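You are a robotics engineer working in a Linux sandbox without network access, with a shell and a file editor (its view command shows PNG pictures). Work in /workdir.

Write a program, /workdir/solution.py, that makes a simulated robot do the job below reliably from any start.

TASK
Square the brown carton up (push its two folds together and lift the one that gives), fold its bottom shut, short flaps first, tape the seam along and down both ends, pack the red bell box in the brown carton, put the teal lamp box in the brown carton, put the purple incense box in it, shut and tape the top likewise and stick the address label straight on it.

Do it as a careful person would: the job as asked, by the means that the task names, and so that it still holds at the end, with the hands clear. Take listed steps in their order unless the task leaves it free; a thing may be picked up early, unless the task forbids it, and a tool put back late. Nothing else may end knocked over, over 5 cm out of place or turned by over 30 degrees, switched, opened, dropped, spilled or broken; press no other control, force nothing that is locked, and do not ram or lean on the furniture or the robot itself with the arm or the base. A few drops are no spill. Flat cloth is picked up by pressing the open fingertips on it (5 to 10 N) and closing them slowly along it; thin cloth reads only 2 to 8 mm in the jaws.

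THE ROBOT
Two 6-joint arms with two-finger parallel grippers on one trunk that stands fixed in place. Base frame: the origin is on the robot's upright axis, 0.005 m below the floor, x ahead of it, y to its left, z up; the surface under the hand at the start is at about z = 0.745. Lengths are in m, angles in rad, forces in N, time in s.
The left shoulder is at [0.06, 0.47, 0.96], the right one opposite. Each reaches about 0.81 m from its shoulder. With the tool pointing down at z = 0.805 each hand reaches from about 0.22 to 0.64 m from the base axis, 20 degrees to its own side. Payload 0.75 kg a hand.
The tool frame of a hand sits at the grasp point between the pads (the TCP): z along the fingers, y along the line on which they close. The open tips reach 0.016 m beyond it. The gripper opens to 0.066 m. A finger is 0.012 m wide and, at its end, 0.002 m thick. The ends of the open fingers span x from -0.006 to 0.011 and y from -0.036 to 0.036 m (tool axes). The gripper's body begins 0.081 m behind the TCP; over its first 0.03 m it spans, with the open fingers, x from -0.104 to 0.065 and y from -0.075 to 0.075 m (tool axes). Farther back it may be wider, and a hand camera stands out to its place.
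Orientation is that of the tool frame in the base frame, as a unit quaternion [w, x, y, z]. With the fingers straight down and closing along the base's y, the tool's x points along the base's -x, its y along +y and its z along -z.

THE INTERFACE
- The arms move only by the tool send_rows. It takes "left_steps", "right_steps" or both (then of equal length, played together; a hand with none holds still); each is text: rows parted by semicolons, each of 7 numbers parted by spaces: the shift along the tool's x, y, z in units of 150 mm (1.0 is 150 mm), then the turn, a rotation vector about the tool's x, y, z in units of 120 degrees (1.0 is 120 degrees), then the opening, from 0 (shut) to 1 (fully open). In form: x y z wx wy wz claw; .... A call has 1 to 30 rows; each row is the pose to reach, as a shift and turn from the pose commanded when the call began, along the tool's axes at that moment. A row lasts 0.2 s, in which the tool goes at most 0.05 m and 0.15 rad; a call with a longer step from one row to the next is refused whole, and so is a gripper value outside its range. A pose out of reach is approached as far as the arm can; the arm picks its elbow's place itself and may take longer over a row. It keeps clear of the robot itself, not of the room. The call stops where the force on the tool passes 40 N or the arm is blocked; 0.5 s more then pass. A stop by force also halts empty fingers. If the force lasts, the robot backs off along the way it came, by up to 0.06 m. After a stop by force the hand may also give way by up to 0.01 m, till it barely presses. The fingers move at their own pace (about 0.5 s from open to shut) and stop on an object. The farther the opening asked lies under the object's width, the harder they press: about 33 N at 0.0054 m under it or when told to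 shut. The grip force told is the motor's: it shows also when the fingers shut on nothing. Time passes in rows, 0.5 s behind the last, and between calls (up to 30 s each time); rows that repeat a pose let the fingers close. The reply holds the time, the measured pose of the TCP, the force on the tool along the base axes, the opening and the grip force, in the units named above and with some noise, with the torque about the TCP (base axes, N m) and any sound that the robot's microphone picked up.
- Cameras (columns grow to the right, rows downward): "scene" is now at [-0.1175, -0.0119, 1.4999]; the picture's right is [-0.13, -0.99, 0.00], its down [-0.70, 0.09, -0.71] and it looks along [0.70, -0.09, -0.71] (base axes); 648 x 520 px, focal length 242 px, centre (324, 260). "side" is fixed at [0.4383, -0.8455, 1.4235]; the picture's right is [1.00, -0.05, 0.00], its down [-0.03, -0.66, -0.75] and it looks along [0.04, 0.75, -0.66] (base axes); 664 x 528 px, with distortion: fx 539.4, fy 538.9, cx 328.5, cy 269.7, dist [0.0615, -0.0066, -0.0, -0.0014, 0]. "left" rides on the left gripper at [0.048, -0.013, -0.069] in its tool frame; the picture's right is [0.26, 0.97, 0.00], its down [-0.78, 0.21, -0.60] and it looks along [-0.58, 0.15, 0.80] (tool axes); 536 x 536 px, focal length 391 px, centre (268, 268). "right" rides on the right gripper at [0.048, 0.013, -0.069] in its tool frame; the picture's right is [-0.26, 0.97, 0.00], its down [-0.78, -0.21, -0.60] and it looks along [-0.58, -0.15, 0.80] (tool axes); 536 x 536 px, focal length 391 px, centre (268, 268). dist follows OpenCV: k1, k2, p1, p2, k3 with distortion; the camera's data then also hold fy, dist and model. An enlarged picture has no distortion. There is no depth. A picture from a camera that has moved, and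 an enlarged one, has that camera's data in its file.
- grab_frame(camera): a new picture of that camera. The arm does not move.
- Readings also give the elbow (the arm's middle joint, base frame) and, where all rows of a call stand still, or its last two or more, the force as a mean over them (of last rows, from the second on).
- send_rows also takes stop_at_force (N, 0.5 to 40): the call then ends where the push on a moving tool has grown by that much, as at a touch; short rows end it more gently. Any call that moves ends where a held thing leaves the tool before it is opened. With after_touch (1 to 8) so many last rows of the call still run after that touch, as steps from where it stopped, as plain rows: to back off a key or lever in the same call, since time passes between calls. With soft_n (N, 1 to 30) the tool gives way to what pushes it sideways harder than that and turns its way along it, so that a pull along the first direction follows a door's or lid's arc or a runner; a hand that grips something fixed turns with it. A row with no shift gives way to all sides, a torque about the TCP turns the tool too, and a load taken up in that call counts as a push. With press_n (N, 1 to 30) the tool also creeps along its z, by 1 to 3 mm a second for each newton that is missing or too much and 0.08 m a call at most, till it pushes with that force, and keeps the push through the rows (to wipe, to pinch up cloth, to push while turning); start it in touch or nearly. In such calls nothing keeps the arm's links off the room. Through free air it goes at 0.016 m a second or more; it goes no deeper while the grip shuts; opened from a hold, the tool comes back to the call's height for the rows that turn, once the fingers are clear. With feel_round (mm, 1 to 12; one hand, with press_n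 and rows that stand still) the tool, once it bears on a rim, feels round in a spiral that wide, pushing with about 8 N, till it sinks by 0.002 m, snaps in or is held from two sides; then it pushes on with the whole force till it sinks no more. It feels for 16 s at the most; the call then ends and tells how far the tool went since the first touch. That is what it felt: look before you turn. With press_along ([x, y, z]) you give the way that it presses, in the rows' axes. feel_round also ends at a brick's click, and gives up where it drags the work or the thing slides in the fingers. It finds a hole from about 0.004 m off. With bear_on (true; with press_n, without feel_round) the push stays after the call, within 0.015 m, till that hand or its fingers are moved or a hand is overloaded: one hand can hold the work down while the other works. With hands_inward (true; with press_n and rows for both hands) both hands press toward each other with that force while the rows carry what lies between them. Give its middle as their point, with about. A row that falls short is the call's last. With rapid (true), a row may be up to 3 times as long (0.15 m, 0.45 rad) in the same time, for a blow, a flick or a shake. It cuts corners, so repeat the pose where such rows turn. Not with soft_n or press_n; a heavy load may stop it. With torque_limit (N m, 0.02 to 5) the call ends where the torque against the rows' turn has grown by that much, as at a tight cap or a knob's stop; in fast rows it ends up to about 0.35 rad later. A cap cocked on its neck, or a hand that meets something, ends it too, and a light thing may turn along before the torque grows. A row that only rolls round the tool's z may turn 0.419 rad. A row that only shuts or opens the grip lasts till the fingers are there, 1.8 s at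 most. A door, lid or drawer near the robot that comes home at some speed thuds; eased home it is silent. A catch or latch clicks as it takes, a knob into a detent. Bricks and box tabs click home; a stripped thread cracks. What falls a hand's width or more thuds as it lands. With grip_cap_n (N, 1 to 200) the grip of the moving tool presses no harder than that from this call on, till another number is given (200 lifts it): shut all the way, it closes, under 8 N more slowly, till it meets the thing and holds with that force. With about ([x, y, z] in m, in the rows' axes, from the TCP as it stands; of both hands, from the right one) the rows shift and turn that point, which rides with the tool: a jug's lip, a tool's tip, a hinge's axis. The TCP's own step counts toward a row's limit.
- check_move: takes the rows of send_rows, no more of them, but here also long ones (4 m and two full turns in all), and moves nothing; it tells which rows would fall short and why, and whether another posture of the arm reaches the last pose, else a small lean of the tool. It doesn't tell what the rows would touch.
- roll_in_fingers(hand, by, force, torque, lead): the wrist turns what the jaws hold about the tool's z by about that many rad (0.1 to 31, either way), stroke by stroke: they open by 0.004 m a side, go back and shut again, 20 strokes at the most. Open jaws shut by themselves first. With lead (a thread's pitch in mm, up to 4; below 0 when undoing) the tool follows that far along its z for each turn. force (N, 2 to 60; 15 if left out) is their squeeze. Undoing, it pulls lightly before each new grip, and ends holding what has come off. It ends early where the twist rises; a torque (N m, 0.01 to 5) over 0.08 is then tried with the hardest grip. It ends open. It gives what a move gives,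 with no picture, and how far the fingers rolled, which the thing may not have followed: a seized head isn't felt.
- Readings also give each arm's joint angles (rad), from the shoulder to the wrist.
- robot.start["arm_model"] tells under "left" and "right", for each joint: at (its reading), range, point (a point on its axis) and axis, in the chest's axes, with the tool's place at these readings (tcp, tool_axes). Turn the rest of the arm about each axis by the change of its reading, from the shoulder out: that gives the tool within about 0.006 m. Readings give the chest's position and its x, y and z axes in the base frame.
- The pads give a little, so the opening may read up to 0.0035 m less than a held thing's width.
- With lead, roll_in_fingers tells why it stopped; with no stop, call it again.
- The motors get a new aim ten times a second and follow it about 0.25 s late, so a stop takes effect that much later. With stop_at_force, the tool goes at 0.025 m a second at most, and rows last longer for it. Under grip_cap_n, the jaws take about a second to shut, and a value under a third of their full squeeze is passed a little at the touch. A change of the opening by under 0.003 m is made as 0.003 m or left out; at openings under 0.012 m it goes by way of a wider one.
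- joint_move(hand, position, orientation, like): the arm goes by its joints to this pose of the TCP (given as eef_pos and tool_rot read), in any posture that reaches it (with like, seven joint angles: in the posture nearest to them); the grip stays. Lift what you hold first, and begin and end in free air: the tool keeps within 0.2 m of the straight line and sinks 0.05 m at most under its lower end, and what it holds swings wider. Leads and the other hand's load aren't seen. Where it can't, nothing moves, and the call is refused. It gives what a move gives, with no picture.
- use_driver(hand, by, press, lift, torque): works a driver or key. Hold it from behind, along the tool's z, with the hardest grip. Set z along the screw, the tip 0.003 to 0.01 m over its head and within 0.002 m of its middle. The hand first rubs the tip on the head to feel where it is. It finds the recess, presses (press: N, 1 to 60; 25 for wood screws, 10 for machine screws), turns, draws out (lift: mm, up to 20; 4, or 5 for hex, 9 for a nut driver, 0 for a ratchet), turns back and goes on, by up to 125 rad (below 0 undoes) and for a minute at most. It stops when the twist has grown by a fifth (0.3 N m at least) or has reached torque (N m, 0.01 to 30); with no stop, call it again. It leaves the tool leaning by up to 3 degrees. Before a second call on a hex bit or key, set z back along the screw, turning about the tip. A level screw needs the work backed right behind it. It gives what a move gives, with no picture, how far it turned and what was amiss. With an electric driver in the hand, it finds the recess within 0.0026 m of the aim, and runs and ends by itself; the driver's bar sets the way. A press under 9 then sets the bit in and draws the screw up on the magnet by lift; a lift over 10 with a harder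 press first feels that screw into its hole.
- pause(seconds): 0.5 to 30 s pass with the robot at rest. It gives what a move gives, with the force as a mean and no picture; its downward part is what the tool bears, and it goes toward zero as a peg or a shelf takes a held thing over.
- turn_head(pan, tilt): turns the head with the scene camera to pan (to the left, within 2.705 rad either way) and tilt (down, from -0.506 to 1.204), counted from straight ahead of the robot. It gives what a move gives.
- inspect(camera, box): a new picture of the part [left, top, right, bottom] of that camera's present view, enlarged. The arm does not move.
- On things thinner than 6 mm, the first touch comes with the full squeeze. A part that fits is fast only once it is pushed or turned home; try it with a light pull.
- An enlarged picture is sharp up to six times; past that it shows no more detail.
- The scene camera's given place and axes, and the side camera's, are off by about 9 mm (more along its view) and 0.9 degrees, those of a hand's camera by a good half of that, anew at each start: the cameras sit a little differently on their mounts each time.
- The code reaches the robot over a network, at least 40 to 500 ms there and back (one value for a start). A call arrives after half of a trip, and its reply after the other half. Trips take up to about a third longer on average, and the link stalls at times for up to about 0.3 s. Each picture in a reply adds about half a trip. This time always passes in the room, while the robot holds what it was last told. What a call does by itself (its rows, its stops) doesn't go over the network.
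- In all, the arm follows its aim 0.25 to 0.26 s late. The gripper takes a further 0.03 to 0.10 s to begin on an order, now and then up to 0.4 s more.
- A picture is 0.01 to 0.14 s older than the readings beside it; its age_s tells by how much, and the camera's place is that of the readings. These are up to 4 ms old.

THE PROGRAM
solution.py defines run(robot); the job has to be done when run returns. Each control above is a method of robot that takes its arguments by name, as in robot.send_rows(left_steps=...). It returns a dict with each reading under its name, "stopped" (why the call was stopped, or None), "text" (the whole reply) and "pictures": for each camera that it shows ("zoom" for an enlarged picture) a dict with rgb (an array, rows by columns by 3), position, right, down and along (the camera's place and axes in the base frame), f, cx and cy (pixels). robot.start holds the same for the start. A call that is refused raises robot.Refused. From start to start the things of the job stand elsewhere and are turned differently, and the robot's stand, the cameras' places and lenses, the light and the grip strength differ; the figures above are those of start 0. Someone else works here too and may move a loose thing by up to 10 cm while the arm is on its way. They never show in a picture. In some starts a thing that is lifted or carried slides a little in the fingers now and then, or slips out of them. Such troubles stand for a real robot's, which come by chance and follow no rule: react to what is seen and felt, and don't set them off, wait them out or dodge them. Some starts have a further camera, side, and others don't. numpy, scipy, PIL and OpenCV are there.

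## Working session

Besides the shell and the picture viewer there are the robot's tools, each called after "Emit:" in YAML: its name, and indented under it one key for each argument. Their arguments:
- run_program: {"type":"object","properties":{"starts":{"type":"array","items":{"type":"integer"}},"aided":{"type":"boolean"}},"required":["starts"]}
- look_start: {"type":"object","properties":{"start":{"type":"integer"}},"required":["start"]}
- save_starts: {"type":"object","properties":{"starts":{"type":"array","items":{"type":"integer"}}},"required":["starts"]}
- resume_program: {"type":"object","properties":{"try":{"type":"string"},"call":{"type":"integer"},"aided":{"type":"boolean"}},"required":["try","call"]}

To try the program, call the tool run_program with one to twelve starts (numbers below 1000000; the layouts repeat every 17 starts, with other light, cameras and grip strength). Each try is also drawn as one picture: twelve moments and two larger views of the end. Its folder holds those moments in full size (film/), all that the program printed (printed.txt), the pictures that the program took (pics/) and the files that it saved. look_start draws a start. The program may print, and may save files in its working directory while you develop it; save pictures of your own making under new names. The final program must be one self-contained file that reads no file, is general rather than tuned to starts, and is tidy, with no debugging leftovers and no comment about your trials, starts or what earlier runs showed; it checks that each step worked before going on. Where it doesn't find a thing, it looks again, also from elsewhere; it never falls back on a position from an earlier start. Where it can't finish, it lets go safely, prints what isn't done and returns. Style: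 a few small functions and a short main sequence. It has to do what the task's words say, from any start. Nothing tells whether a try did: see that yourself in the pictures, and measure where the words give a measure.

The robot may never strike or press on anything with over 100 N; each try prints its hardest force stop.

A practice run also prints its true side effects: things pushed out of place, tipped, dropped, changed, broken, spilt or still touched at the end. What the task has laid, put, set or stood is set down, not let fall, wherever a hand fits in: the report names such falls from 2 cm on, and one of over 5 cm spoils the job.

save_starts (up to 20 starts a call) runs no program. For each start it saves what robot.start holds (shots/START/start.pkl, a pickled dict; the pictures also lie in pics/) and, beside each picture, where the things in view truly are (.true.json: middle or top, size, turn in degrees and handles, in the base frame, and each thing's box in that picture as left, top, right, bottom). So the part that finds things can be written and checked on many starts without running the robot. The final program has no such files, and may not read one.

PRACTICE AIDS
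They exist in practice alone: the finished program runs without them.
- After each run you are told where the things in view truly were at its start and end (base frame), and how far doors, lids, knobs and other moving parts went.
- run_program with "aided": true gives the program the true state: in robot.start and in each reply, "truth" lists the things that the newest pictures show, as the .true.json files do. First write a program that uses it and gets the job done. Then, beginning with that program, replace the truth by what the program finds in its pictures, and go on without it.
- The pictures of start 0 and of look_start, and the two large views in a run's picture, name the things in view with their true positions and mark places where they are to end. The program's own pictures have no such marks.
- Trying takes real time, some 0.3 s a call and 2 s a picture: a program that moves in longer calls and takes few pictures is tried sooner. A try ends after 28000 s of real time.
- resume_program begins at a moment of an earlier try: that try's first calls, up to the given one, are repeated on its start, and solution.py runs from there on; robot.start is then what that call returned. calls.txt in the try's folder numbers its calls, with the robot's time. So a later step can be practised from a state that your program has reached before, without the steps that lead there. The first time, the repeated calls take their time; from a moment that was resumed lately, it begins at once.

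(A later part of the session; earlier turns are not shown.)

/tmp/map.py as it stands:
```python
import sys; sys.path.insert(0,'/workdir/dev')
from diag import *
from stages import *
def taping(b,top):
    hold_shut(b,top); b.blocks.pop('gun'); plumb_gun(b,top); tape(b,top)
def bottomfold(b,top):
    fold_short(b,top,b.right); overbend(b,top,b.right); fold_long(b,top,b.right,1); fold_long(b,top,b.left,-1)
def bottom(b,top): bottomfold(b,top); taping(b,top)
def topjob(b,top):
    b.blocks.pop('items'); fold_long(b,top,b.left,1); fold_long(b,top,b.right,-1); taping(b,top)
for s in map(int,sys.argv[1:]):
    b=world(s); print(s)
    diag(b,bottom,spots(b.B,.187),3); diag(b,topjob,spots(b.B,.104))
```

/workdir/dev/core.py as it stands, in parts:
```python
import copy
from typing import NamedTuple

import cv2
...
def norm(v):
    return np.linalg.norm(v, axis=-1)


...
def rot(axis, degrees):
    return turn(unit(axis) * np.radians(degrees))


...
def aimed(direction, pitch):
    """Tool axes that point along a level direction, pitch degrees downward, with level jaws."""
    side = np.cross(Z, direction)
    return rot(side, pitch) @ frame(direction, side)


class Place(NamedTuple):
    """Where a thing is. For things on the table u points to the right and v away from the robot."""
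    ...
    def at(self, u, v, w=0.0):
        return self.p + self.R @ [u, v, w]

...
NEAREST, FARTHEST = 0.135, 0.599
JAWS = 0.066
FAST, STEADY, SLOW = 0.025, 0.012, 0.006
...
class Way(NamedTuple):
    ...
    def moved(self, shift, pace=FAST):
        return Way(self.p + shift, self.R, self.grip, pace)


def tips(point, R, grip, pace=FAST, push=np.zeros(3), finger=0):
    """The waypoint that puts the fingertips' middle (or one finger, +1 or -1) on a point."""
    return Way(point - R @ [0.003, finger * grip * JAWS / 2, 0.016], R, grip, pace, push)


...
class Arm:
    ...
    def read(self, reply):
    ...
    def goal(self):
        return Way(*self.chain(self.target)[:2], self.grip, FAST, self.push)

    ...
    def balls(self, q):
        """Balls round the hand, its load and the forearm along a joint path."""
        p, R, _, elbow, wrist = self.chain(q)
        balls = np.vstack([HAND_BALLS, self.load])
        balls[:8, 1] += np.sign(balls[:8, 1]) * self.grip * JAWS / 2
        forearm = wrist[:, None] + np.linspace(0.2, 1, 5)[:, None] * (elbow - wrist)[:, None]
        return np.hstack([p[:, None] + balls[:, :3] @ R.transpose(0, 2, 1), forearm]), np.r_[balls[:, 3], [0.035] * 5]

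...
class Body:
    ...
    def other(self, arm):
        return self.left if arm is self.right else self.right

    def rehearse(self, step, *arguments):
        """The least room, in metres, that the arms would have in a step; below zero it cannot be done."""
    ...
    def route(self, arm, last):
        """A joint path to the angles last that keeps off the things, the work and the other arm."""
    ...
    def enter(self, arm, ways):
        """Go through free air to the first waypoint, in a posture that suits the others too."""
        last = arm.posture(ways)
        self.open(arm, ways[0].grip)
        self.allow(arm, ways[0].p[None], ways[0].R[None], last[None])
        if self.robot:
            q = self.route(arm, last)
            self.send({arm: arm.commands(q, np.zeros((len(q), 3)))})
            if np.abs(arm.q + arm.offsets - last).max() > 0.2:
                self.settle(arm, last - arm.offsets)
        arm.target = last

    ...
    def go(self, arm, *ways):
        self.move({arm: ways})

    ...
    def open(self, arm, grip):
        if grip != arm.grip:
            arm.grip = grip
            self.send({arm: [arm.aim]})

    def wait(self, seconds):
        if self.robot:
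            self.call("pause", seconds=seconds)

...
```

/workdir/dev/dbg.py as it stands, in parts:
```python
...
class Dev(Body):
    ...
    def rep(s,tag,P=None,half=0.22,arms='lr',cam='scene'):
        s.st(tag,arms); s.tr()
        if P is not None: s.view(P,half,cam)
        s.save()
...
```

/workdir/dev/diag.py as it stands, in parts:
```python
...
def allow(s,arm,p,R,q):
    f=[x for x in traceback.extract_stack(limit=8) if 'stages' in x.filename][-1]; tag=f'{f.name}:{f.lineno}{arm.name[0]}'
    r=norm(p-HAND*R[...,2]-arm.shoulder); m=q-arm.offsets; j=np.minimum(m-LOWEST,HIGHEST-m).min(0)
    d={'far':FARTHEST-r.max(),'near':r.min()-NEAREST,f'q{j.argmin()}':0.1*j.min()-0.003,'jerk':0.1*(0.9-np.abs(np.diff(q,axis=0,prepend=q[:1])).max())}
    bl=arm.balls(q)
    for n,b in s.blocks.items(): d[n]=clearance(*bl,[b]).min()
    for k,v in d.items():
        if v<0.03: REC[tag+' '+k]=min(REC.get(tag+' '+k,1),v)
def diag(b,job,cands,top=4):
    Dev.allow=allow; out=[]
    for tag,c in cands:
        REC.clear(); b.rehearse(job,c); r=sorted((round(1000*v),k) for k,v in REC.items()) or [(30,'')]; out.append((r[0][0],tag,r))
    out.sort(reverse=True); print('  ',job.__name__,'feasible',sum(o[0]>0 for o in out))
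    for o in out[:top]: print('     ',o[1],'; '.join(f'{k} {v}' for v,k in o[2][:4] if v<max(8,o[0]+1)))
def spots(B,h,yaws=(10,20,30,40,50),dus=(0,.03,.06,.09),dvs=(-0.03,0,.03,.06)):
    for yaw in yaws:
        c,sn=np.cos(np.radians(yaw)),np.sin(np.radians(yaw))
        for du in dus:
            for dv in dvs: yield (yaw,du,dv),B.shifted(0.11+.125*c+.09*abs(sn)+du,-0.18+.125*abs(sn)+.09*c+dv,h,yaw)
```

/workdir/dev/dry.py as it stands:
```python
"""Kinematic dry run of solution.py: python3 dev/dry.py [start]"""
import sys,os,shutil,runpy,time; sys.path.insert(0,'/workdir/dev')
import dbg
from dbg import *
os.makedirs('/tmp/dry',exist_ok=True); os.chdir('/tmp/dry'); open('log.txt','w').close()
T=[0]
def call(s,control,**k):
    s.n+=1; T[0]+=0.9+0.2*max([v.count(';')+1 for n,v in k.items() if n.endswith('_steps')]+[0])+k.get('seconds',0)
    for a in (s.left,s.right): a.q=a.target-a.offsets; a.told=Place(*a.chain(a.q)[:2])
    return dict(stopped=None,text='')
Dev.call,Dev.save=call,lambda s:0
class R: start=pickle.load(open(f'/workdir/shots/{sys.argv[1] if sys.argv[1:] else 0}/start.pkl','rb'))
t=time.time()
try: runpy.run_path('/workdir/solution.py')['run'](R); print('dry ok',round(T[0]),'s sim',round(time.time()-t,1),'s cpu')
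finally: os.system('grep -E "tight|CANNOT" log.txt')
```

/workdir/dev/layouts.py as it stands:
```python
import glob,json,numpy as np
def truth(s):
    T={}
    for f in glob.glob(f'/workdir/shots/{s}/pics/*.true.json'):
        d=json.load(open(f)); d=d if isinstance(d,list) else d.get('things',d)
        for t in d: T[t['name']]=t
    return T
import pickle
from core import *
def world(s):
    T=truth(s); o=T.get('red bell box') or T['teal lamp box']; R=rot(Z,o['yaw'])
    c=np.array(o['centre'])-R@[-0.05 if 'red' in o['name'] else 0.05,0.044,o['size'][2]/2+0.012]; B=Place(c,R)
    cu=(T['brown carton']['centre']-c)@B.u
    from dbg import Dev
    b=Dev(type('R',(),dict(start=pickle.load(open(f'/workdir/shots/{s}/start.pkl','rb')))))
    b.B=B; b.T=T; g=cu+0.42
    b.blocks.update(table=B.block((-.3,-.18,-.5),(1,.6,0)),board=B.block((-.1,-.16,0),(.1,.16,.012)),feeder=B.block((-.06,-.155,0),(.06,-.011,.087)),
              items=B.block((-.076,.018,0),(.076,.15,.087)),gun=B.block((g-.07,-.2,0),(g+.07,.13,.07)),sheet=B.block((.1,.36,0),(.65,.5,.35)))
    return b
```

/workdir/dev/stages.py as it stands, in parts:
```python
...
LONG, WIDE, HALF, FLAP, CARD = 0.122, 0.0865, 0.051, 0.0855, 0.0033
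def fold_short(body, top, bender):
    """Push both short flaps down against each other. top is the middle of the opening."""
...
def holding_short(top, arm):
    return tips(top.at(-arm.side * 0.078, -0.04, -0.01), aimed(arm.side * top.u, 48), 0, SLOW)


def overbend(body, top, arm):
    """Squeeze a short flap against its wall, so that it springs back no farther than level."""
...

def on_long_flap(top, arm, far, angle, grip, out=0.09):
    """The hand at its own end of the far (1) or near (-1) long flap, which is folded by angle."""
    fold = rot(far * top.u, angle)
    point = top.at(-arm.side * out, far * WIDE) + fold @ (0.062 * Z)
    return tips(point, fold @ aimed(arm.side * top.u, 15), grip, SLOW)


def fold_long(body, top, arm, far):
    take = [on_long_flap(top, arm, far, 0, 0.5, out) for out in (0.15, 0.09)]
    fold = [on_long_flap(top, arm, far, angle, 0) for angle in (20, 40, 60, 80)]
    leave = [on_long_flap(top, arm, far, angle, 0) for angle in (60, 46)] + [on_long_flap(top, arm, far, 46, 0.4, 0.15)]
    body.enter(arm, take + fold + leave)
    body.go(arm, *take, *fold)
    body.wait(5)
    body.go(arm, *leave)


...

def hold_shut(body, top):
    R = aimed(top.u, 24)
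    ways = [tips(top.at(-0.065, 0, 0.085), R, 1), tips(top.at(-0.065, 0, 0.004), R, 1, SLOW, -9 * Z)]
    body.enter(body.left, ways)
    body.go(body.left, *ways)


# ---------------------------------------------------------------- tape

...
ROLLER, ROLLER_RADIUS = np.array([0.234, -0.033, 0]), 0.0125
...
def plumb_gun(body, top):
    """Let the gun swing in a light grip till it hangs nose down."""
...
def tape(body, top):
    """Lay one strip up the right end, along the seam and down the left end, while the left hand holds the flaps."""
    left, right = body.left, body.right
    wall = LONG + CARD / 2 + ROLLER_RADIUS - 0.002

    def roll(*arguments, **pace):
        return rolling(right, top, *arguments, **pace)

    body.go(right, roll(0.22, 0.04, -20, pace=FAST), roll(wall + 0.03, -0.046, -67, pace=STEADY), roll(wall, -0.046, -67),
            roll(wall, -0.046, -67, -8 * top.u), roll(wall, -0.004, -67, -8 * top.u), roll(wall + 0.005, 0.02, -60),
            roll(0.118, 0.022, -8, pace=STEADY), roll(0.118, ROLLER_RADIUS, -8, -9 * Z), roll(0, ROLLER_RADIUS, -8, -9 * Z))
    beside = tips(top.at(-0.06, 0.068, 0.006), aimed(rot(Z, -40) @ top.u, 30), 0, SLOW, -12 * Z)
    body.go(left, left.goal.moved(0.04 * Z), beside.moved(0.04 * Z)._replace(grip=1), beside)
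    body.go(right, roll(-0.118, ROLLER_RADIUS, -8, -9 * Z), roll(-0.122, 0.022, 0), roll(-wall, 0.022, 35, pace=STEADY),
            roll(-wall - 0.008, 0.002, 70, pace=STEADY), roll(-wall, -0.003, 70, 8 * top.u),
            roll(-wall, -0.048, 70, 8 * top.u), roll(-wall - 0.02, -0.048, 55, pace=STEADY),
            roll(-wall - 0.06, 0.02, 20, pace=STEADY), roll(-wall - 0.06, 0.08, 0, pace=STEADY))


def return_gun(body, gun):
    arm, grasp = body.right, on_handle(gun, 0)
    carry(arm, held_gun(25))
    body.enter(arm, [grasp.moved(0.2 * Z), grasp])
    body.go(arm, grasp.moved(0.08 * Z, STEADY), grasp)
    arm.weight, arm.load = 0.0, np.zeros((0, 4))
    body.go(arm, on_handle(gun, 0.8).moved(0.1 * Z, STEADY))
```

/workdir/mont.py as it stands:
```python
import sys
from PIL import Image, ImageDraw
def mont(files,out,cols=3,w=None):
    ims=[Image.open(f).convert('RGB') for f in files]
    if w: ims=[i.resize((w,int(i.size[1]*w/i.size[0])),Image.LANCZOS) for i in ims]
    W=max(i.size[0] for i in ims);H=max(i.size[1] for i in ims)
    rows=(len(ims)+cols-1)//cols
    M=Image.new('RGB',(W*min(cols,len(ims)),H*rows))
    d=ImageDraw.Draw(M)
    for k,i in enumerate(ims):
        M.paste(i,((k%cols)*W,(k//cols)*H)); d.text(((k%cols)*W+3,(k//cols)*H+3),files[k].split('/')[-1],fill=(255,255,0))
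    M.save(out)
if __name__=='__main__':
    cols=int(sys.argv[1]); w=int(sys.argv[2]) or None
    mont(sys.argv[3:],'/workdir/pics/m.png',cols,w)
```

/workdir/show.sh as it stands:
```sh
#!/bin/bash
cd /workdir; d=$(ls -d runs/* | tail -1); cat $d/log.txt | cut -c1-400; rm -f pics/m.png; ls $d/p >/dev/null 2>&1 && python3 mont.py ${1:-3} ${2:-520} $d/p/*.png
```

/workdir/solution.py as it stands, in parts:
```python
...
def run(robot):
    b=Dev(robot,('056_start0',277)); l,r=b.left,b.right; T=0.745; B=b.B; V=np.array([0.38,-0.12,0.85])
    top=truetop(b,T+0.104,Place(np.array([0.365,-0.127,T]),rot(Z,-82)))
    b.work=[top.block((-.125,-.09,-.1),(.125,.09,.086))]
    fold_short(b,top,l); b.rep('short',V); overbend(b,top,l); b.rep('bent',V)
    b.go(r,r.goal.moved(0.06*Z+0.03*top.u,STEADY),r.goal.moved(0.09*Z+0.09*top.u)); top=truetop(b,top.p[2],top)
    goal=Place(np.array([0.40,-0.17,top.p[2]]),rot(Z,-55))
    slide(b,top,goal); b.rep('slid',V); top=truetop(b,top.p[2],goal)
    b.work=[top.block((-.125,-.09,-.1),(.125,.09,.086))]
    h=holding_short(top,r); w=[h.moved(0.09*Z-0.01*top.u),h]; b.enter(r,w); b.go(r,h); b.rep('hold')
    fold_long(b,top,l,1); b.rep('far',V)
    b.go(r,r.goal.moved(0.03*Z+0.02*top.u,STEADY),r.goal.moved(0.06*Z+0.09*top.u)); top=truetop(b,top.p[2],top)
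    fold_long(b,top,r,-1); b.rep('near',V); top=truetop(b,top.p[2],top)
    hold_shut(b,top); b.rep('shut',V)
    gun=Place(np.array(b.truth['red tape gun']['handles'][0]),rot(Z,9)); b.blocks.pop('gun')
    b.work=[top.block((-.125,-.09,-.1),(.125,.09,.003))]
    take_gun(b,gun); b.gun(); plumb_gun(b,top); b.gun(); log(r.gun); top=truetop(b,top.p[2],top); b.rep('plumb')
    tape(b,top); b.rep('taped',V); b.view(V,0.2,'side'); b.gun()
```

```bash
cd /workdir; python3 - <<'E'
s=open('dev/stages.py').read()
s=s.replace("aimed(arm.side * top.u, 15)","aimed(arm.side * top.u, 23)").replace("out=0.09)","out=0.095)").replace("(0.15, 0.09)","(0.15, 0.095)").replace("(20, 40, 60, 80)","(20, 40, 60, 78)")
s=s.replace("rot(Z, -40) @ top.u, 30","rot(Z, -32) @ top.u, 30").replace("top.at(-0.06, 0.068","top.at(-0.065, 0.068").replace(", 70,",", 64,").replace("-0.048","-0.045").replace("-0.046","-0.045").replace("-67","-65")
open('dev/stages.py','w').write(s)
s=open('dev/diag.py').read()
s=s.replace("    for k,v in d.items():","""    o=s.other(arm); c,rr=o.balls(o.target[None])
    if f.name=='tape': d['arm']=(norm(bl[0][:,:,None]-c[0])-bl[1][:,None]-rr).min()+0.02
    for k,v in d.items():""")
open('dev/diag.py','w').write(s)
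E
cd /tmp; sed -i 's/,.187),3)/,.187),2)/; s/,.104))/,.104),3)/' map.py; python3 /tmp/map.py 0 15 16 >a.txt & python3 /tmp/map.py 13 12 9 >b.txt; wait; cat a.txt b.txt
```

```text
0
   bottom feasible 12
      (10, 0, -0.03) fold_long:52r q4 18; fold_long:53r q4 18
      (10, 0, 0) fold_long:52r q4 15; fold_long:53r q4 15
   topjob feasible 1
      (10, 0.03, 0.06) tape:128r table 4; fold_long:53l feeder 6
      (10, 0, 0.06) tape:133r feeder -18; fold_long:53l feeder -14; fold_long:55l feeder -13; tape:128r table 4
      (10, 0, 0.03) tape:133r feeder -18; fold_long:53l feeder -14; fold_long:55l feeder -13; tape:128r table 4
15
   bottom feasible 0
      (10, 0, -0.03) tape:133r arm 0
      (20, 0, -0.03) fold_long:52r q4 -4; fold_long:53r q4 -4
   topjob feasible 0
      (10, 0.03, -0.03) tape:132l q1 -6; tape:128r q4 -4; tape:132l far -2; tape:128r table 4
      (10, 0, 0) tape:133r feeder -18; fold_long:53l feeder -14; fold_long:55l feeder -13; tape:132l q1 -9
      (10, 0, -0.03) tape:133r feeder -18; fold_long:53l feeder -14; fold_long:55l feeder -13; tape:128r q4 -7
16
   bottom feasible 6
      (20, 0, 0) fold_long:52r q4 12; fold_long:53r q4 12
      (20, 0.03, -0.03) fold_long:52r q4 10; fold_long:53r q4 10; tape:128r near 10
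   topjob feasible 0
      (10, 0, 0.06) tape:128r q4 -25; tape:132l far -23; tape:132l q1 -18; tape:133r feeder -18
      (10, 0.03, 0.03) tape:128r q4 -35; tape:128r platform -32; tape:128r near -22; tape:132l far -18
      (10, 0, 0.03) tape:128r q4 -40; tape:128r platform -32; tape:133r feeder -18; tape:128r near -16
13
   bottom feasible 6
      (10, 0, 0) tape:128r q4 7
      (10, 0.03, 0) tape:132l far 5
   topjob feasible 0
      (10, 0, 0.06) tape:133r feeder -18; tape:132l q1 -17; fold_long:53l feeder -14; fold_long:55l feeder -13
      (10, 0, 0.03) tape:133r feeder -18; fold_long:53l feeder -14; fold_long:55l feeder -13; tape:128r q4 -13
      (10, 0, 0) tape:128r q4 -26; tape:133r feeder -18; fold_long:53l feeder -14; fold_long:55l feeder -13
12
   bottom feasible 5
      (20, 0.03, -0.03) tape:128r q4 6
      (30, 0, -0.03) fold_long:52r q4 5; fold_long:53r q4 5
   topjob feasible 0
      (20, 0, 0.03) tape:132l q1 -11; tape:132l far -6; tape:128r q4 -4; tape:133r feeder -1
      (20, 0, 0) tape:128r q4 -16; tape:133r feeder -1; fold_long:53l feeder 0; fold_long:55l feeder 4
      (20, 0, -0.03) tape:128r q4 -30; tape:128r platform -15; tape:128r near -1; tape:133r feeder -1
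9
   bottom feasible 3
      (30, 0, -0.03) tape:133r arm 8
      (30, 0.03, -0.03) fold_long:52r q4 7; fold_long:53r q4 7
   topjob feasible 4
      (30, 0.03, 0) tape:128r table 4
      (30, 0.03, -0.03) tape:128r table 4
      (30, 0, 0) tape:133r q1 2; fold_long:53l feeder 4; tape:128r table 4; fold_long:53r q1 5
```

```bash
cd /workdir; python3 - <<'E'
s=open('dev/stages.py').read()
a=s.index("    beside = tips"); b=s.index("def return_gun")
s=s[:a]+'''    body.go(left, left.goal.moved(0.04 * Z - 0.03 * top.u))
    body.park(left)
    body.go(right, roll(-0.118, ROLLER_RADIUS, -8, -9 * Z), roll(-0.122, 0.022, 0), roll(-wall, 0.022, 35, pace=STEADY),
            roll(-wall - 0.008, 0.002, 64, pace=STEADY))
    press = tips(top.at(-0.06, 0.02, 0.004), aimed(rot(Z, -15) @ top.u, 55), 1, SLOW, -13 * Z)
    body.enter(left, [press.moved(0.04 * Z), press])
    body.go(left, press)
    body.go(right, roll(-wall, -0.003, 64, 8 * top.u), roll(-wall, -0.045, 64, 8 * top.u), roll(-wall - 0.012, -0.04, 64))
    body.go(left, press.moved(0.04 * Z))
    body.park(left)
    body.go(right, roll(-wall - 0.04, 0.02, 30, pace=STEADY), roll(-wall - 0.04, 0.09, 0, pace=STEADY))


'''+s[b:]
open('dev/stages.py','w').write(s)
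s=open('dev/core.py').read()
s=s.replace('''        if self.robot:
            q = self.route(arm, last)''','''        self.swing(arm, last)

    def park(self, arm):
        self.swing(arm, PARKED * [-arm.side, 1, 1, 1, 1, 1])

    def swing(self, arm, last):
        if self.robot:
            q = self.route(arm, last)''').replace("JAWS = 0.066","PARKED = np.array([0.2, -0.2, 1.6, 0, 1.1, 0])\nJAWS = 0.066")
open('dev/core.py','w').write(s)
E
cd /tmp; python3 /tmp/map.py 0 15 16 >a.txt & python3 /tmp/map.py 13 12 9 >b.txt; wait; cat a.txt b.txt
```

```text
0
   bottom feasible 10
      (10, 0.03, -0.03) tape:137l arm 11
      (10, 0, 0.03) fold_long:52r q4 11; fold_long:53r q4 11; tape:137l arm 11
   topjob feasible 1
      (10, 0.03, 0.06) tape:128r table 4; fold_long:53l feeder 6
      (10, 0, 0.06) fold_long:53l feeder -14; tape:138r feeder -14; fold_long:55l feeder -13; tape:141r feeder -12
      (10, 0, 0.03) fold_long:53l feeder -14; tape:138r feeder -14; fold_long:55l feeder -13; tape:141r feeder -12
15
   bottom feasible 1
      (10, 0, -0.03) tape:137l arm 11
      (10, 0, 0) tape:136l far -3; tape:139l far -3; tape:137l far -1; tape:137l arm 5
   topjob feasible 0
      (10, 0.03, -0.03) tape:128r q4 -4; tape:128r table 4; fold_long:53l feeder 6
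      (10, 0.03, 0) tape:136l far -7; tape:139l far -7; tape:137l far -6; tape:136l q1 -2
      (10, 0, 0.03) fold_long:53l feeder -14; tape:138r feeder -14; fold_long:55l feeder -13; tape:141r feeder -12
16
   bottom feasible 5
      (20, 0, 0) tape:137l arm 11
      (20, 0.03, -0.03) fold_long:52r q4 10; fold_long:53r q4 10; tape:128r near 10
   topjob feasible 0
      (10, 0.03, 0.06) tape:128r q4 -22; tape:136l far -17; tape:139l far -17; tape:137l far -11
      (10, 0, 0.06) tape:128r q4 -25; fold_long:53l feeder -14; tape:138r feeder -14; fold_long:55l feeder -13
      (10, 0.03, 0.03) tape:128r q4 -35; tape:128r platform -32; tape:128r near -22; tape:136l far 2
13
   bottom feasible 6
      (10, 0, 0.03) tape:136l far 10; tape:137l arm 10; tape:139l far 10
      (20, 0, -0.03) fold_long:52r q4 7; fold_long:53r q4 7
   topjob feasible 0
      (10, 0, 0.06) fold_long:53l feeder -14; tape:138r feeder -14; fold_long:55l feeder -13; tape:141r feeder -12
      (10, 0, 0.03) fold_long:53l feeder -14; tape:138r feeder -14; fold_long:55l feeder -13; tape:128r q4 -13
      (10, 0, 0) tape:128r q4 -26; fold_long:53l feeder -14; tape:138r feeder -14; fold_long:55l feeder -13
12
   bottom feasible 5
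      (20, 0, 0) tape:137l arm 11
      (20, 0.03, -0.03) tape:128r q4 6
   topjob feasible 0
      (20, 0, 0.03) tape:128r q4 -4; fold_long:53l feeder 0; tape:138r feeder 3; fold_long:55l feeder 4
      (20, 0, 0.06) tape:136l far -10; tape:139l far -10; tape:137l far -7; tape:139l q1 -5
      (20, 0, 0) tape:128r q4 -16; fold_long:53l feeder 0; tape:138r feeder 3; fold_long:55l feeder 4
9
   bottom feasible 5
      (30, 0, -0.03) fold_long:52r q4 10; fold_long:53r q4 10
      (30, 0.03, -0.03) fold_long:52r q4 7; fold_long:53r q4 7
   topjob feasible 2
      (30, 0.03, 0) tape:128r table 4
      (30, 0.03, -0.03) tape:128r table 4
      (30, 0.03, 0.03) fold_long:53r q1 -2; tape:136l far 0; tape:139l far 0; fold_long:55r q1 1
```

```bash
cd /tmp; cat > map.py <<'E'
import sys; sys.path.insert(0,'/workdir/dev')
from diag import *
from stages import *
def taping(b,top):
    b.blocks.pop('items'); hold_shut(b,top); b.blocks.pop('gun'); plumb_gun(b,top); tape(b,top)
def flaps(b,top):
    b.blocks.pop('items'); fold_long(b,top,b.left,1); fold_long(b,top,b.right,-1)
for s in map(int,sys.argv[1:]):
    b=world(s); print(s)
    for y in (30,45):
        diag(b,taping,spots(b.B,.104,(y,)),1); diag(b,flaps,spots(b.B,.104,(y,)),1)
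E
python3 /tmp/map.py 0 15 >a.txt & python3 /tmp/map.py 16 12 >b.txt; wait; cat a.txt b.txt
```

```text
0
   taping feasible 13
      (30, 0.09, -0.03) tape:128r table 4; tape:138r platform 7
   flaps feasible 1
      (30, 0, -0.03) fold_long:53r q4 3; fold_long:53l feeder 4; fold_long:55r q4 5; fold_long:53l platform 7
   taping feasible 11
      (45, 0.06, 0.03) tape:128r table 4; tape:128r q1 7; tape:138r platform 7
   flaps feasible 0
      (45, 0, -0.03) fold_long:53r q4 -32; fold_long:55r q4 -31; fold_long:53r far -25; fold_long:55r far -21
15
   taping feasible 2
      (30, 0, 0.03) tape:128r table 4; tape:136l far 4; tape:139l far 4; tape:137l far 5
   flaps feasible 0
      (30, 0.03, -0.03) fold_long:53r q4 -6; fold_long:55r q4 -4
   taping feasible 0
      (45, 0, 0.03) tape:128r q1 -1; tape:128r table 4
   flaps feasible 0
      (45, 0.06, -0.03) fold_long:55r far -45; fold_long:53r far -44; fold_long:53r q4 -40; fold_long:55r q4 -39
16
   taping feasible 8
      (30, 0, 0.06) tape:128r table 4
   flaps feasible 16
      (30, 0.03, 0.03) fold_long:53l platform 10
   taping feasible 9
      (45, 0.06, -0.03) tape:138r platform 2; tape:128r table 4
   flaps feasible 0
      (45, 0, 0) fold_long:53r q4 -4; fold_long:55r q4 -2; fold_long:53l platform 2
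12
   taping feasible 2
      (30, 0, 0.03) tape:128r table 4
   flaps feasible 12
      (30, 0.03, 0.03) fold_long:53r q4 17
   taping feasible 1
      (45, 0, 0.06) tape:128r sheet 3; tape:128r table 4
   flaps feasible 0
      (45, 0.09, -0.03) fold_long:53l platform -6; fold_long:53r q4 1; fold_long:55l platform 2; fold_long:55r q4 3
```

```bash
cd /workdir; python3 - <<'E'
s=open('dev/stages.py').read()
a=s.index("def on_long_flap"); b=s.index("def hold_shut")
s=s[:a]+'''def on_long_flap(top, arm, far, angle, grip, out=0.095):
    """The hand at its own end of the far (1) or near (-1) long flap, which is folded by angle."""
    fold = rot(far * top.u, angle)
    point = top.at(-arm.side * out, far * WIDE) + fold @ (0.062 * Z)
    return tips(point, fold @ aimed(arm.side * top.u, 19 - 4 * arm.side), grip, SLOW)


def fold_long(body, top, arm):
    """The left hand folds the near long flap, the right hand the far one."""
    far = -arm.side
    take = [on_long_flap(top, arm, far, 0, 0.5, out) for out in (0.15, 0.095)]
    fold = [on_long_flap(top, arm, far, angle, 0) for angle in (20, 40, 60, 80)]
    leave = [on_long_flap(top, arm, far, angle, 0) for angle in (60, 46)] + [on_long_flap(top, arm, far, 46, 0.4, 0.15)]
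    body.enter(arm, take + fold + leave)
    body.go(arm, *take, *fold)
    body.wait(5)
    body.go(arm, *leave)


def slide(body, top, goal):
    """Slide the standing carton over the table by its upright near flap."""
    arm = body.right
    ways = [on_long_flap(top, arm, -1, 0, 0.5, 0.15), on_long_flap(top, arm, -1, 0, 0.5, 0.07),
            on_long_flap(goal, arm, -1, 0, 0, 0.07), on_long_flap(goal, arm, -1, 0, 0.5, 0.15)]
    body.enter(arm, ways)
    body.go(arm, *ways)


'''+s[b:]
s=s.replace("top.at(-arm.side * 0.078, -0.04, -0.01)","top.at(-arm.side * 0.078, -arm.side * 0.04, -0.01)")
open('dev/stages.py','w').write(s)
E
cd /tmp; cat > map.py <<'E'
import sys; sys.path.insert(0,'/workdir/dev')
from diag import *
from stages import *
def taping(b,top):
    hold_shut(b,top); b.blocks.pop('gun'); plumb_gun(b,top); tape(b,top)
def bottom(b,top):
    fold_long(b,top,b.right); fold_short(b,top,b.right); overbend(b,top,b.right); fold_long(b,top,b.left); taping(b,top)
def topjob(b,top):
    b.blocks.pop('items'); fold_long(b,top,b.left); fold_long(b,top,b.right); taping(b,top)
for s in map(int,sys.argv[1:]):
    b=world(s); o=f'{s} '
    for job,h in ((bottom,.187),(topjob,.104)):
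        out=sorted([(round(1000*b.rehearse(job,c)),t) for t,c in spots(b.B,h,(5,10,15,20,25,30,35,40),(0,.02,.04,.06),(-.03,-.01,.01,.03,.05))],reverse=True)
        o+=f'| {sum(x[0]>0 for x in out)} {out[:2]} '
    print(o)
E
python3 /tmp/map.py 0 1 2 3 4 5 6 7 8 >a.txt & python3 /tmp/map.py 9 10 11 12 13 14 15 16 >b.txt; wait; cat a.txt b.txt
```

```text
0 | 4 [(3, (10, 0.06, 0.01)), (2, (15, 0.02, -0.01))] | 0 [(-2, (20, 0.06, -0.03)), (-2, (20, 0.04, -0.01))] 
1 | 0 [(0, (30, 0.02, -0.03)), (-1, (25, 0.06, 0.01))] | 9 [(4, (30, 0.06, -0.03)), (4, (30, 0.04, -0.03))] 
2 | 0 [(0, (10, 0.04, -0.03)), (0, (10, 0.02, -0.01))] | 0 [(-2, (10, 0.06, -0.01)), (-2, (10, 0.06, -0.03))] 
3 | 1 [(1, (25, 0.06, -0.01)), (0, (30, 0, -0.03))] | 8 [(4, (30, 0.04, -0.03)), (4, (30, 0.02, -0.03))] 
4 | 2 [(1, (20, 0.04, -0.03)), (1, (20, 0.02, -0.01))] | 0 [(0, (25, 0.02, -0.03)), (-1, (25, 0.04, -0.03))] 
5 | 3 [(3, (20, 0.04, -0.01)), (1, (25, 0, -0.03))] | 3 [(3, (25, 0.04, -0.03)), (2, (25, 0.06, -0.03))] 
6 | 0 [(0, (25, 0.02, 0.01)), (-1, (30, 0, -0.03))] | 8 [(4, (30, 0.04, -0.03)), (4, (30, 0.02, -0.03))] 
7 | 2 [(1, (15, 0.04, -0.03)), (1, (15, 0.02, -0.01))] | 0 [(-2, (20, 0.04, -0.03)), (-2, (20, 0.02, -0.03))] 
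8 | 1 [(1, (15, 0.04, -0.01)), (0, (20, 0, -0.03))] | 0 [(-2, (20, 0.06, -0.03)), (-2, (20, 0.04, -0.01))] 
9 | 0 [(-4, (30, 0.02, 0.01)), (-4, (25, 0.06, 0.05))] | 12 [(4, (35, 0, -0.03)), (4, (30, 0.06, -0.03))] 
10 | 0 [(0, (20, 0.04, -0.03)), (0, (20, 0.02, -0.01))] | 1 [(1, (25, 0.02, -0.03)), (-1, (25, 0.04, -0.03))] 
11 | 3 [(3, (35, 0.04, -0.03)), (2, (35, 0.02, -0.01))] | 20 [(4, (40, 0.04, -0.03)), (4, (40, 0.02, -0.03))] 
12 | 0 [(0, (30, 0.04, -0.03)), (-1, (30, 0.02, -0.01))] | 0 [(-2, (30, 0.04, 0.01)), (-2, (30, 0.02, 0.03))] 
13 | 1 [(1, (20, 0.02, -0.01)), (0, (20, 0.04, -0.03))] | 0 [(-2, (20, 0.04, 0.03)), (-2, (20, 0.04, 0.01))] 
14 | 0 [(0, (30, 0.02, 0.01)), (-1, (35, 0, -0.03))] | 13 [(4, (35, 0.04, -0.03)), (4, (35, 0.02, -0.03))] 
15 | 0 [(-3, (15, 0.04, -0.01)), (-4, (20, 0, -0.03))] | 0 [(-2, (20, 0.04, -0.03)), (-2, (20, 0.02, -0.03))] 
16 | 1 [(2, (25, 0.02, -0.01)), (0, (30, 0, -0.03))] | 6 [(2, (30, 0.06, -0.03)), (2, (30, 0.04, -0.01))] 
```

```bash
cd /tmp; python3 - <<'E'
s=open('map.py').read()
s=s[:s.index("for s in map")]+'''for s in map(int,sys.argv[1:]):
    b=world(s); print(s)
    for job,h in ((bottom,.187),(topjob,.104)): diag(b,job,spots(b.B,h,(10,15,20,25,30),(0,.02,.04),(-.03,0,.03)),2)
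'''
open('map2.py','w').write(s)
E
python3 /tmp/map2.py 0 15 >a.txt & python3 /tmp/map2.py 9 13 >b.txt; wait; cat a.txt b.txt
```

```text
0
   bottom feasible 2
      (15, 0.04, -0.03) fold_long:54r q4 1; fold_long:55r q4 1
      (15, 0.02, 0) fold_long:54r q4 1; fold_long:55r q4 1
   topjob feasible 0
      (20, 0.04, -0.03) fold_long:55l feeder -2; fold_long:54r q4 1; fold_long:55r q4 1; tape:130r table 4
      (20, 0.02, 0) fold_long:55l feeder -2; fold_long:54r q4 -1; fold_long:55r q4 -1; fold_long:57l feeder 4
15
   bottom feasible 0
      (20, 0, -0.03) fold_long:54r q4 -4; fold_long:55r q4 -4
      (20, 0.02, -0.03) fold_long:54r q4 -7; fold_long:55r q4 -7; tape:138l far 0; tape:141l far 0
   topjob feasible 0
      (20, 0.04, -0.03) fold_long:55l feeder -2; fold_long:54r q4 -1; fold_long:55r q4 -1; tape:138l far 3
      (20, 0.02, -0.03) fold_long:55l feeder -2; fold_long:54r q4 2; fold_long:55r q4 2; fold_long:57l feeder 4
9
   bottom feasible 0
      (30, 0.04, 0) fold_long:54r q4 -2; fold_long:55r q4 -2; tape:138l far -2; tape:141l far -2
      (30, 0.02, 0.03) fold_long:54r far -22; fold_long:55r far -22; tape:138l far -15; tape:141l far -15
   topjob feasible 3
      (30, 0.04, -0.03) tape:130r table 4
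      (30, 0.02, -0.03) tape:130r table 4; fold_long:55l feeder 6; tape:140r q1 7
13
   bottom feasible 0
      (20, 0.04, -0.03) fold_long:54r q4 0; fold_long:55r q4 0; tape:138l far 7; tape:141l far 7
      (20, 0.02, 0) fold_long:54r q4 0; fold_long:55r q4 0
   topjob feasible 0
      (20, 0.04, 0.03) fold_long:55l feeder -2; tape:138l far -2; tape:141l far -2; tape:139l far -1
      (20, 0.02, 0.03) fold_long:55l feeder -2; fold_long:54r q4 4; fold_long:55r q4 4; fold_long:57l feeder 4
```

```bash
cd /workdir; python3 - <<'E'
s=open('dev/stages.py').read()
a=s.index("def on_long_flap"); b=s.index("# ---------------------------------------------------------------- tape")
s=s[:a]+'''def on_long_flap(top, arm, far, pitch, angle, grip, out=0.095):
    """The hand at its own end of the far (1) or near (-1) long flap, which is folded by angle."""
    fold = rot(far * top.u, angle)
    point = top.at(-arm.side * out, far * WIDE) + fold @ (0.062 * Z)
    return tips(point, fold @ aimed(arm.side * top.u, pitch), grip, SLOW)


def fold_long(body, top, arm, pitch, angle):
    """Pinch the near (left hand) or far (right hand) long flap by its end and fold it."""
    at = partial(on_long_flap, top, arm, -arm.side, pitch)
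    ways = [at(0, 0.5, 0.15), at(0, 0.5)] + [at(part, 0) for part in np.linspace(0, angle, 5)[1:]]
    body.enter(arm, ways)
    body.go(arm, *ways)
    return at


def fold_near(body, top, pitch, angle):
    at = fold_long(body, top, body.left, pitch, angle)
    body.wait(8)
    body.go(body.left, at(0.8 * angle, 0), at(0.58 * angle, 0), at(0.58 * angle, 0.5, 0.15))


def slide(body, top, goal):
    """Slide the standing carton over the table by its upright near flap."""
    arm = body.right
    ways = [on_long_flap(place, arm, -1, 28, 0, grip, out)
            for place, grip, out in [(top, 0.5, 0.15), (top, 0.5, 0.07), (goal, 0, 0.07), (goal, 0.5, 0.14)]]
    body.enter(arm, ways)
    body.go(arm, *ways)


def hold_shut(body, top, on_far_flap):
    """The open left hand takes both long flaps over from the right hand and presses them shut."""
    R = aimed(top.u, 24)
    ways = [tips(top.at(-0.065, -0.018, 0.09), R, 1), tips(top.at(-0.065, -0.016, 0.045), R, 1, SLOW),
            tips(top.at(-0.065, 0, 0.022), R, 1, SLOW), tips(top.at(-0.065, 0, 0.006), R, 1, SLOW, -10 * Z)]
    body.enter(body.left, ways)
    body.go(body.left, *ways[:3])
    body.go(body.right, on_far_flap(73, 0), on_far_flap(73, 0.25, 0.16))
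    body.go(body.left, ways[3])


'''+s[b:]
open('dev/stages.py','w').write(s)
s=open('dev/core.py').read().replace("import copy\n","import copy\nfrom functools import partial\n"); open('dev/core.py','w').write(s)
for f in '/tmp/map.py','/tmp/map2.py':
    s=open(f).read(); a=s.index('def taping'); b=s.index('for s in map')
    s=s[:a]+'''def taping(b,top,at):
    hold_shut(b,top,at); b.blocks.pop('gun'); plumb_gun(b,top); tape(b,top)
def bottom(b,top):
    at=fold_long(b,top,b.right,30,80); fold_short(b,top,b.right); overbend(b,top,b.right); fold_near(b,top,18,78); at=fold_long(b,top,b.right,30,80); taping(b,top,at)
def topjob(b,top):
    b.blocks.pop('items'); fold_near(b,top,23,70); at=fold_long(b,top,b.right,38,80); taping(b,top,at)
'''+s[b:]
    open(f,'w').write(s)
E
cd /tmp; python3 /tmp/map.py 0 1 2 3 4 5 6 7 8 >a.txt & python3 /tmp/map.py 9 10 11 12 13 14 15 16 >b.txt; wait; cat a.txt b.txt
```

```text
0 | 11 [(9, (10, 0.06, -0.01)), (8, (15, 0.02, -0.03))] | 37 [(4, (25, 0.02, -0.03)), (4, (20, 0.06, -0.01))] 
1 | 4 [(5, (25, 0.06, -0.01)), (3, (30, 0, -0.03))] | 32 [(4, (30, 0.06, -0.01)), (4, (30, 0.06, -0.03))] 
2 | 3 [(6, (10, 0.02, -0.03)), (2, (10, 0.04, -0.03))] | 13 [(4, (15, 0.04, -0.03)), (4, (15, 0.02, -0.03))] 
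3 | 4 [(7, (25, 0.06, -0.03)), (5, (25, 0.04, -0.01))] | 30 [(4, (30, 0.06, -0.01)), (4, (30, 0.06, -0.03))] 
4 | 6 [(6, (15, 0.06, 0.01)), (5, (20, 0.04, -0.03))] | 31 [(4, (20, 0.06, 0.01)), (4, (20, 0.06, -0.01))] 
5 | 9 [(7, (15, 0.06, 0.03)), (6, (20, 0.06, -0.03))] | 44 [(4, (30, 0.06, -0.03)), (4, (30, 0.04, -0.03))] 
6 | 4 [(2, (25, 0.04, -0.01)), (1, (30, 0, -0.03))] | 33 [(4, (30, 0.06, -0.01)), (4, (30, 0.06, -0.03))] 
7 | 5 [(6, (10, 0.06, 0.01)), (4, (15, 0.04, -0.03))] | 25 [(4, (20, 0.06, -0.03)), (4, (20, 0.04, -0.03))] 
8 | 5 [(8, (15, 0.04, -0.03)), (5, (15, 0.04, -0.01))] | 21 [(4, (20, 0.06, -0.01)), (4, (20, 0.04, 0.01))] 
9 | 2 [(6, (30, 0.06, -0.03)), (3, (30, 0.04, -0.01))] | 19 [(4, (35, 0.06, -0.03)), (4, (35, 0.04, -0.03))] 
10 | 7 [(7, (15, 0.06, -0.03)), (6, (20, 0.02, -0.03))] | 36 [(4, (25, 0.06, -0.03)), (4, (25, 0.04, -0.01))] 
11 | 8 [(7, (35, 0.04, -0.03)), (7, (35, 0, -0.01))] | 45 [(4, (40, 0.06, 0.01)), (4, (40, 0.06, -0.01))] 
12 | 6 [(7, (30, 0.02, -0.03)), (6, (30, 0, -0.01))] | 12 [(4, (30, 0.02, 0.03)), (4, (30, 0.02, 0.01))] 
13 | 5 [(6, (20, 0.02, -0.01)), (6, (20, 0, 0.01))] | 7 [(4, (20, 0.02, 0.05)), (4, (20, 0.02, 0.03))] 
14 | 5 [(7, (30, 0.06, -0.03)), (5, (30, 0.04, -0.01))] | 33 [(4, (35, 0.06, -0.01)), (4, (35, 0.06, -0.03))] 
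15 | 0 [(-1, (20, 0, -0.03)), (-3, (15, 0.04, 0.01))] | 7 [(4, (20, 0.02, -0.01)), (4, (20, 0.02, -0.03))] 
16 | 8 [(7, (25, 0.04, -0.03)), (7, (25, 0.02, -0.01))] | 43 [(4, (30, 0.02, 0.05)), (4, (30, 0, 0.05))] 
```

```bash
cd /workdir
python3 - <<'E'
s=open('solution.py').read()
s=s.replace("from stages import *","from stages import *\nfrom diag import spots")
s=s.replace("goal=Place(np.array([0.40,-0.17,top.p[2]]),rot(Z,-55))","goal=next(spots(B,.104,(20,),(.05,),(-.01,)))[1]")
s=s.replace("fold_long(b,top,l,1); b.rep('far',V)","fold_near(b,top,23,70); b.rep('near',V)").replace("fold_long(b,top,r,-1); b.rep('near',V)","at=fold_long(b,top,r,38,80); b.rep('far',V)").replace("hold_shut(b,top)","hold_shut(b,top,at)")
open('solution.py','w').write(s)
E
python3 dev/dry.py
```

```text
   tight 341 right end [ 0.406 -0.586  0.99 ] reach 0.366-0.431 q [-0.32  0.04  1.76  0.    0.73  2.66] [-0.32  0.37  2.04  0.    1.34  2.66] jerk 0.04 {'table': -59}
dry ok 276 s sim 3.0 s cpu
```

Emit:
resume_program:
  try: "056_start0"
  call: 277
  aided: true

```text
start 0: the program crashed; ended at 741 s after 14 calls; force stops 0; side effects: carton left is still touched; carton left top is still touched; carton right top is still touched; picture: runs/057_start0/film.png
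truly, at the start (base frame, m): brown carton middle [0.411, -0.132, 0.747], turned -82.0 degrees; red bell box middle [0.431, 0.189, 0.794], turned -82.0 degrees; brown carton inside top [0.367, -0.138, 0.833], turned -82.0 degrees; teal lamp box middle [0.445, 0.09, 0.787], turned -82.0 degrees; purple incense box middle [0.522, 0.151, 0.775], turned -82.0 degrees; address label middle [0.3, 0.12, 0.832], turned -82.0 degrees; label feeder middle [0.325, 0.124, 0.794], turned -82.0 degrees; order board middle [0.394, 0.133, 0.751], turned -82.0 degrees; brown carton back bottom flap middle [0.342, -0.313, 0.756], turned to 0.0 degrees (shut 90.0, open 0.0); brown carton front bottom flap middle [0.318, -0.145, 0.747], turned to 0.0 degrees (shut 90.0, open 0.0); brown carton back wall middle [0.435, -0.3, 0.756], turned to 178.0 degrees (shut 90.0, open 0.0); brown carton left bottom flap middle [0.317, -0.11, 0.753], turned to 0.0 degrees (shut 90.0, open 0.0); brown carton left wall middle [0.406, -0.097, 0.753], turned to 2.0 degrees (shut 90.0, open 0.0); brown carton right bottom flap middle [0.351, -0.348, 0.75], turned to -0.0 degrees (shut 90.0, open 0.0); brown carton right wall middle [0.44, -0.335, 0.75], turned to 2.0 degrees (shut 90.0, open 0.0); brown carton left top flap middle [0.495, -0.085, 0.753], turned to 0.0 degrees (shut 90.0, open 0.0)
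truly, at the end (base frame, m): brown carton middle [0.454, -0.114, 0.797], turned -81.0 degrees; red bell box middle [0.437, 0.152, 0.794], turned -82.0 degrees; teal lamp box middle [0.423, -0.113, 0.778], turned -79.0 degrees; purple incense box middle [0.35, -0.169, 0.77], turned -80.0 degrees; address label middle [0.3, 0.12, 0.832], turned -82.0 degrees; brown carton left top flap middle [0.355, -0.038, 0.811], turned to 140.7 degrees (shut 90.0, open 0.0); brown carton right top flap middle [0.381, -0.21, 0.836], turned to 100.9 degrees (shut 90.0, open 0.0); brown carton left wall middle [0.349, -0.011, 0.797], turned to 87.8 degrees (shut 90.0, open 0.0); brown carton right wall middle [0.389, -0.252, 0.797], turned to 87.8 degrees (shut 90.0, open 0.0); brown carton left bottom flap middle [0.358, -0.054, 0.75], turned to 89.7 degrees (shut 90.0, open 0.0); brown carton front top flap middle [0.455, -0.114, 0.891], turned to -0.2 degrees (shut 90.0, open 0.0); brown carton right bottom flap middle [0.381, -0.209, 0.75], turned to 89.7 degrees (shut 90.0, open 0.0); brown carton front bottom flap middle [0.412, -0.121, 0.747], turned to 90.0 degrees (shut 90.0, open 0.0); brown carton back top flap middle [0.284, -0.149, 0.891], turned to -0.3 degrees (shut 90.0, open 0.0); brown carton back bottom flap middle [0.327, -0.142, 0.747], turned to 90.0 degrees (shut 90.0, open 0.0); label feeder middle [0.325, 0.124, 0.794], turned -82.0 degrees
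truly, parts that move: brown carton back bottom flap turns from 90 (shut) to 0 (open) degrees: 0 at the start, 0 to 90.2 on the way, 90 at the end; brown carton front bottom flap turns from 90 (shut) to 0 (open) degrees: 0 at the start, 0 to 90.1 on the way, 90 at the end; brown carton back wall turns from 90 (shut) to 0 (open) degrees: 178 at the start, 92.2 to 178 on the way, 92.2 at the end; brown carton left bottom flap turns from 90 (shut) to 0 (open) degrees: 0 at the start, 0 to 89.9 on the way, 89.7 at the end; brown carton left wall turns from 90 (shut) to 0 (open) degrees: 2 at the start, 2 to 87.8 on the way, 87.8 at the end; brown carton right bottom flap turns from 90 (shut) to 0 (open) degrees: -0 at the start, -0 to 91.9 on the way, 89.7 at the end; brown carton right wall turns from 90 (shut) to 0 (open) degrees: 2 at the start, 2 to 87.8 on the way, 87.8 at the end; brown carton left top flap turns from 90 (shut) to 0 (open) degrees: 0 at the start, 0 to 140.7 on the way, 140.7 at the end
Traceback (most recent call last):
  File "solution.py", line 9, in run
    fold_short(b,top,l); b.rep('short',V); overbend(b,top,l); b.rep('bent',V)
                                           ~~~~~~~~^^^^^^^^^
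  File "/workdir/dev/stages.py", line 36, in overbend
    body.go(arm, down[0]._replace(pace=FAST), down[1], *squeeze)
    ~~~~~~~^^^^^^^^^^^^^^^^^^^^^^^^^^^^^^^^^^^^^^^^^^^^^^^^^^^^^
  File "/workdir/dev/core.py", line 347, in go
    self.move({arm: ways})
    ~~~~~~~~~^^^^^^^^^^^^^
  File "/workdir/dev/core.py", line 339, in move
    self.open(arm, end.grip)
    ~~~~~~~~~^^^^^^^^^^^^^^^
  File "/workdir/dev/core.py", line 362, in open
    self.send({arm: [arm.aim]})
    ~~~~~~~~~^^^^^^^^^^^^^^^^^^
  File "/workdir/dev/core.py", line 387, in send
    raise Failed("a hand was stopped on its way")
core.Failed: a hand was stopped on its way
```

```bash
cd /workdir; ./show.sh 3 480 | sed -E 's/(bbf|fbf|lbf|rbf|rw)=[0-9]+ //g'
```

```text
   box [ 0.3655 -0.127   0.849 ] -82.0 off [0. 0.] 0.0
[285] short | l [ 0.353 -0.033  0.908] e[1 0 1] a0.2 F[  9 -14  -3] w65.9 r0.50 | r [ 0.418 -0.204  0.857] e[1 3 4] a0.5 F[-9 -2  6] w0.0 r0.40
      carton [0.454, -0.109, 0.797] yaw-80.0 tilt90 ltf=54 lw=88 rtf=101 
[291] send_rows: stopped in row 1 (left hand): the held thing left the tool; the commanded pose is now the measured one []
```

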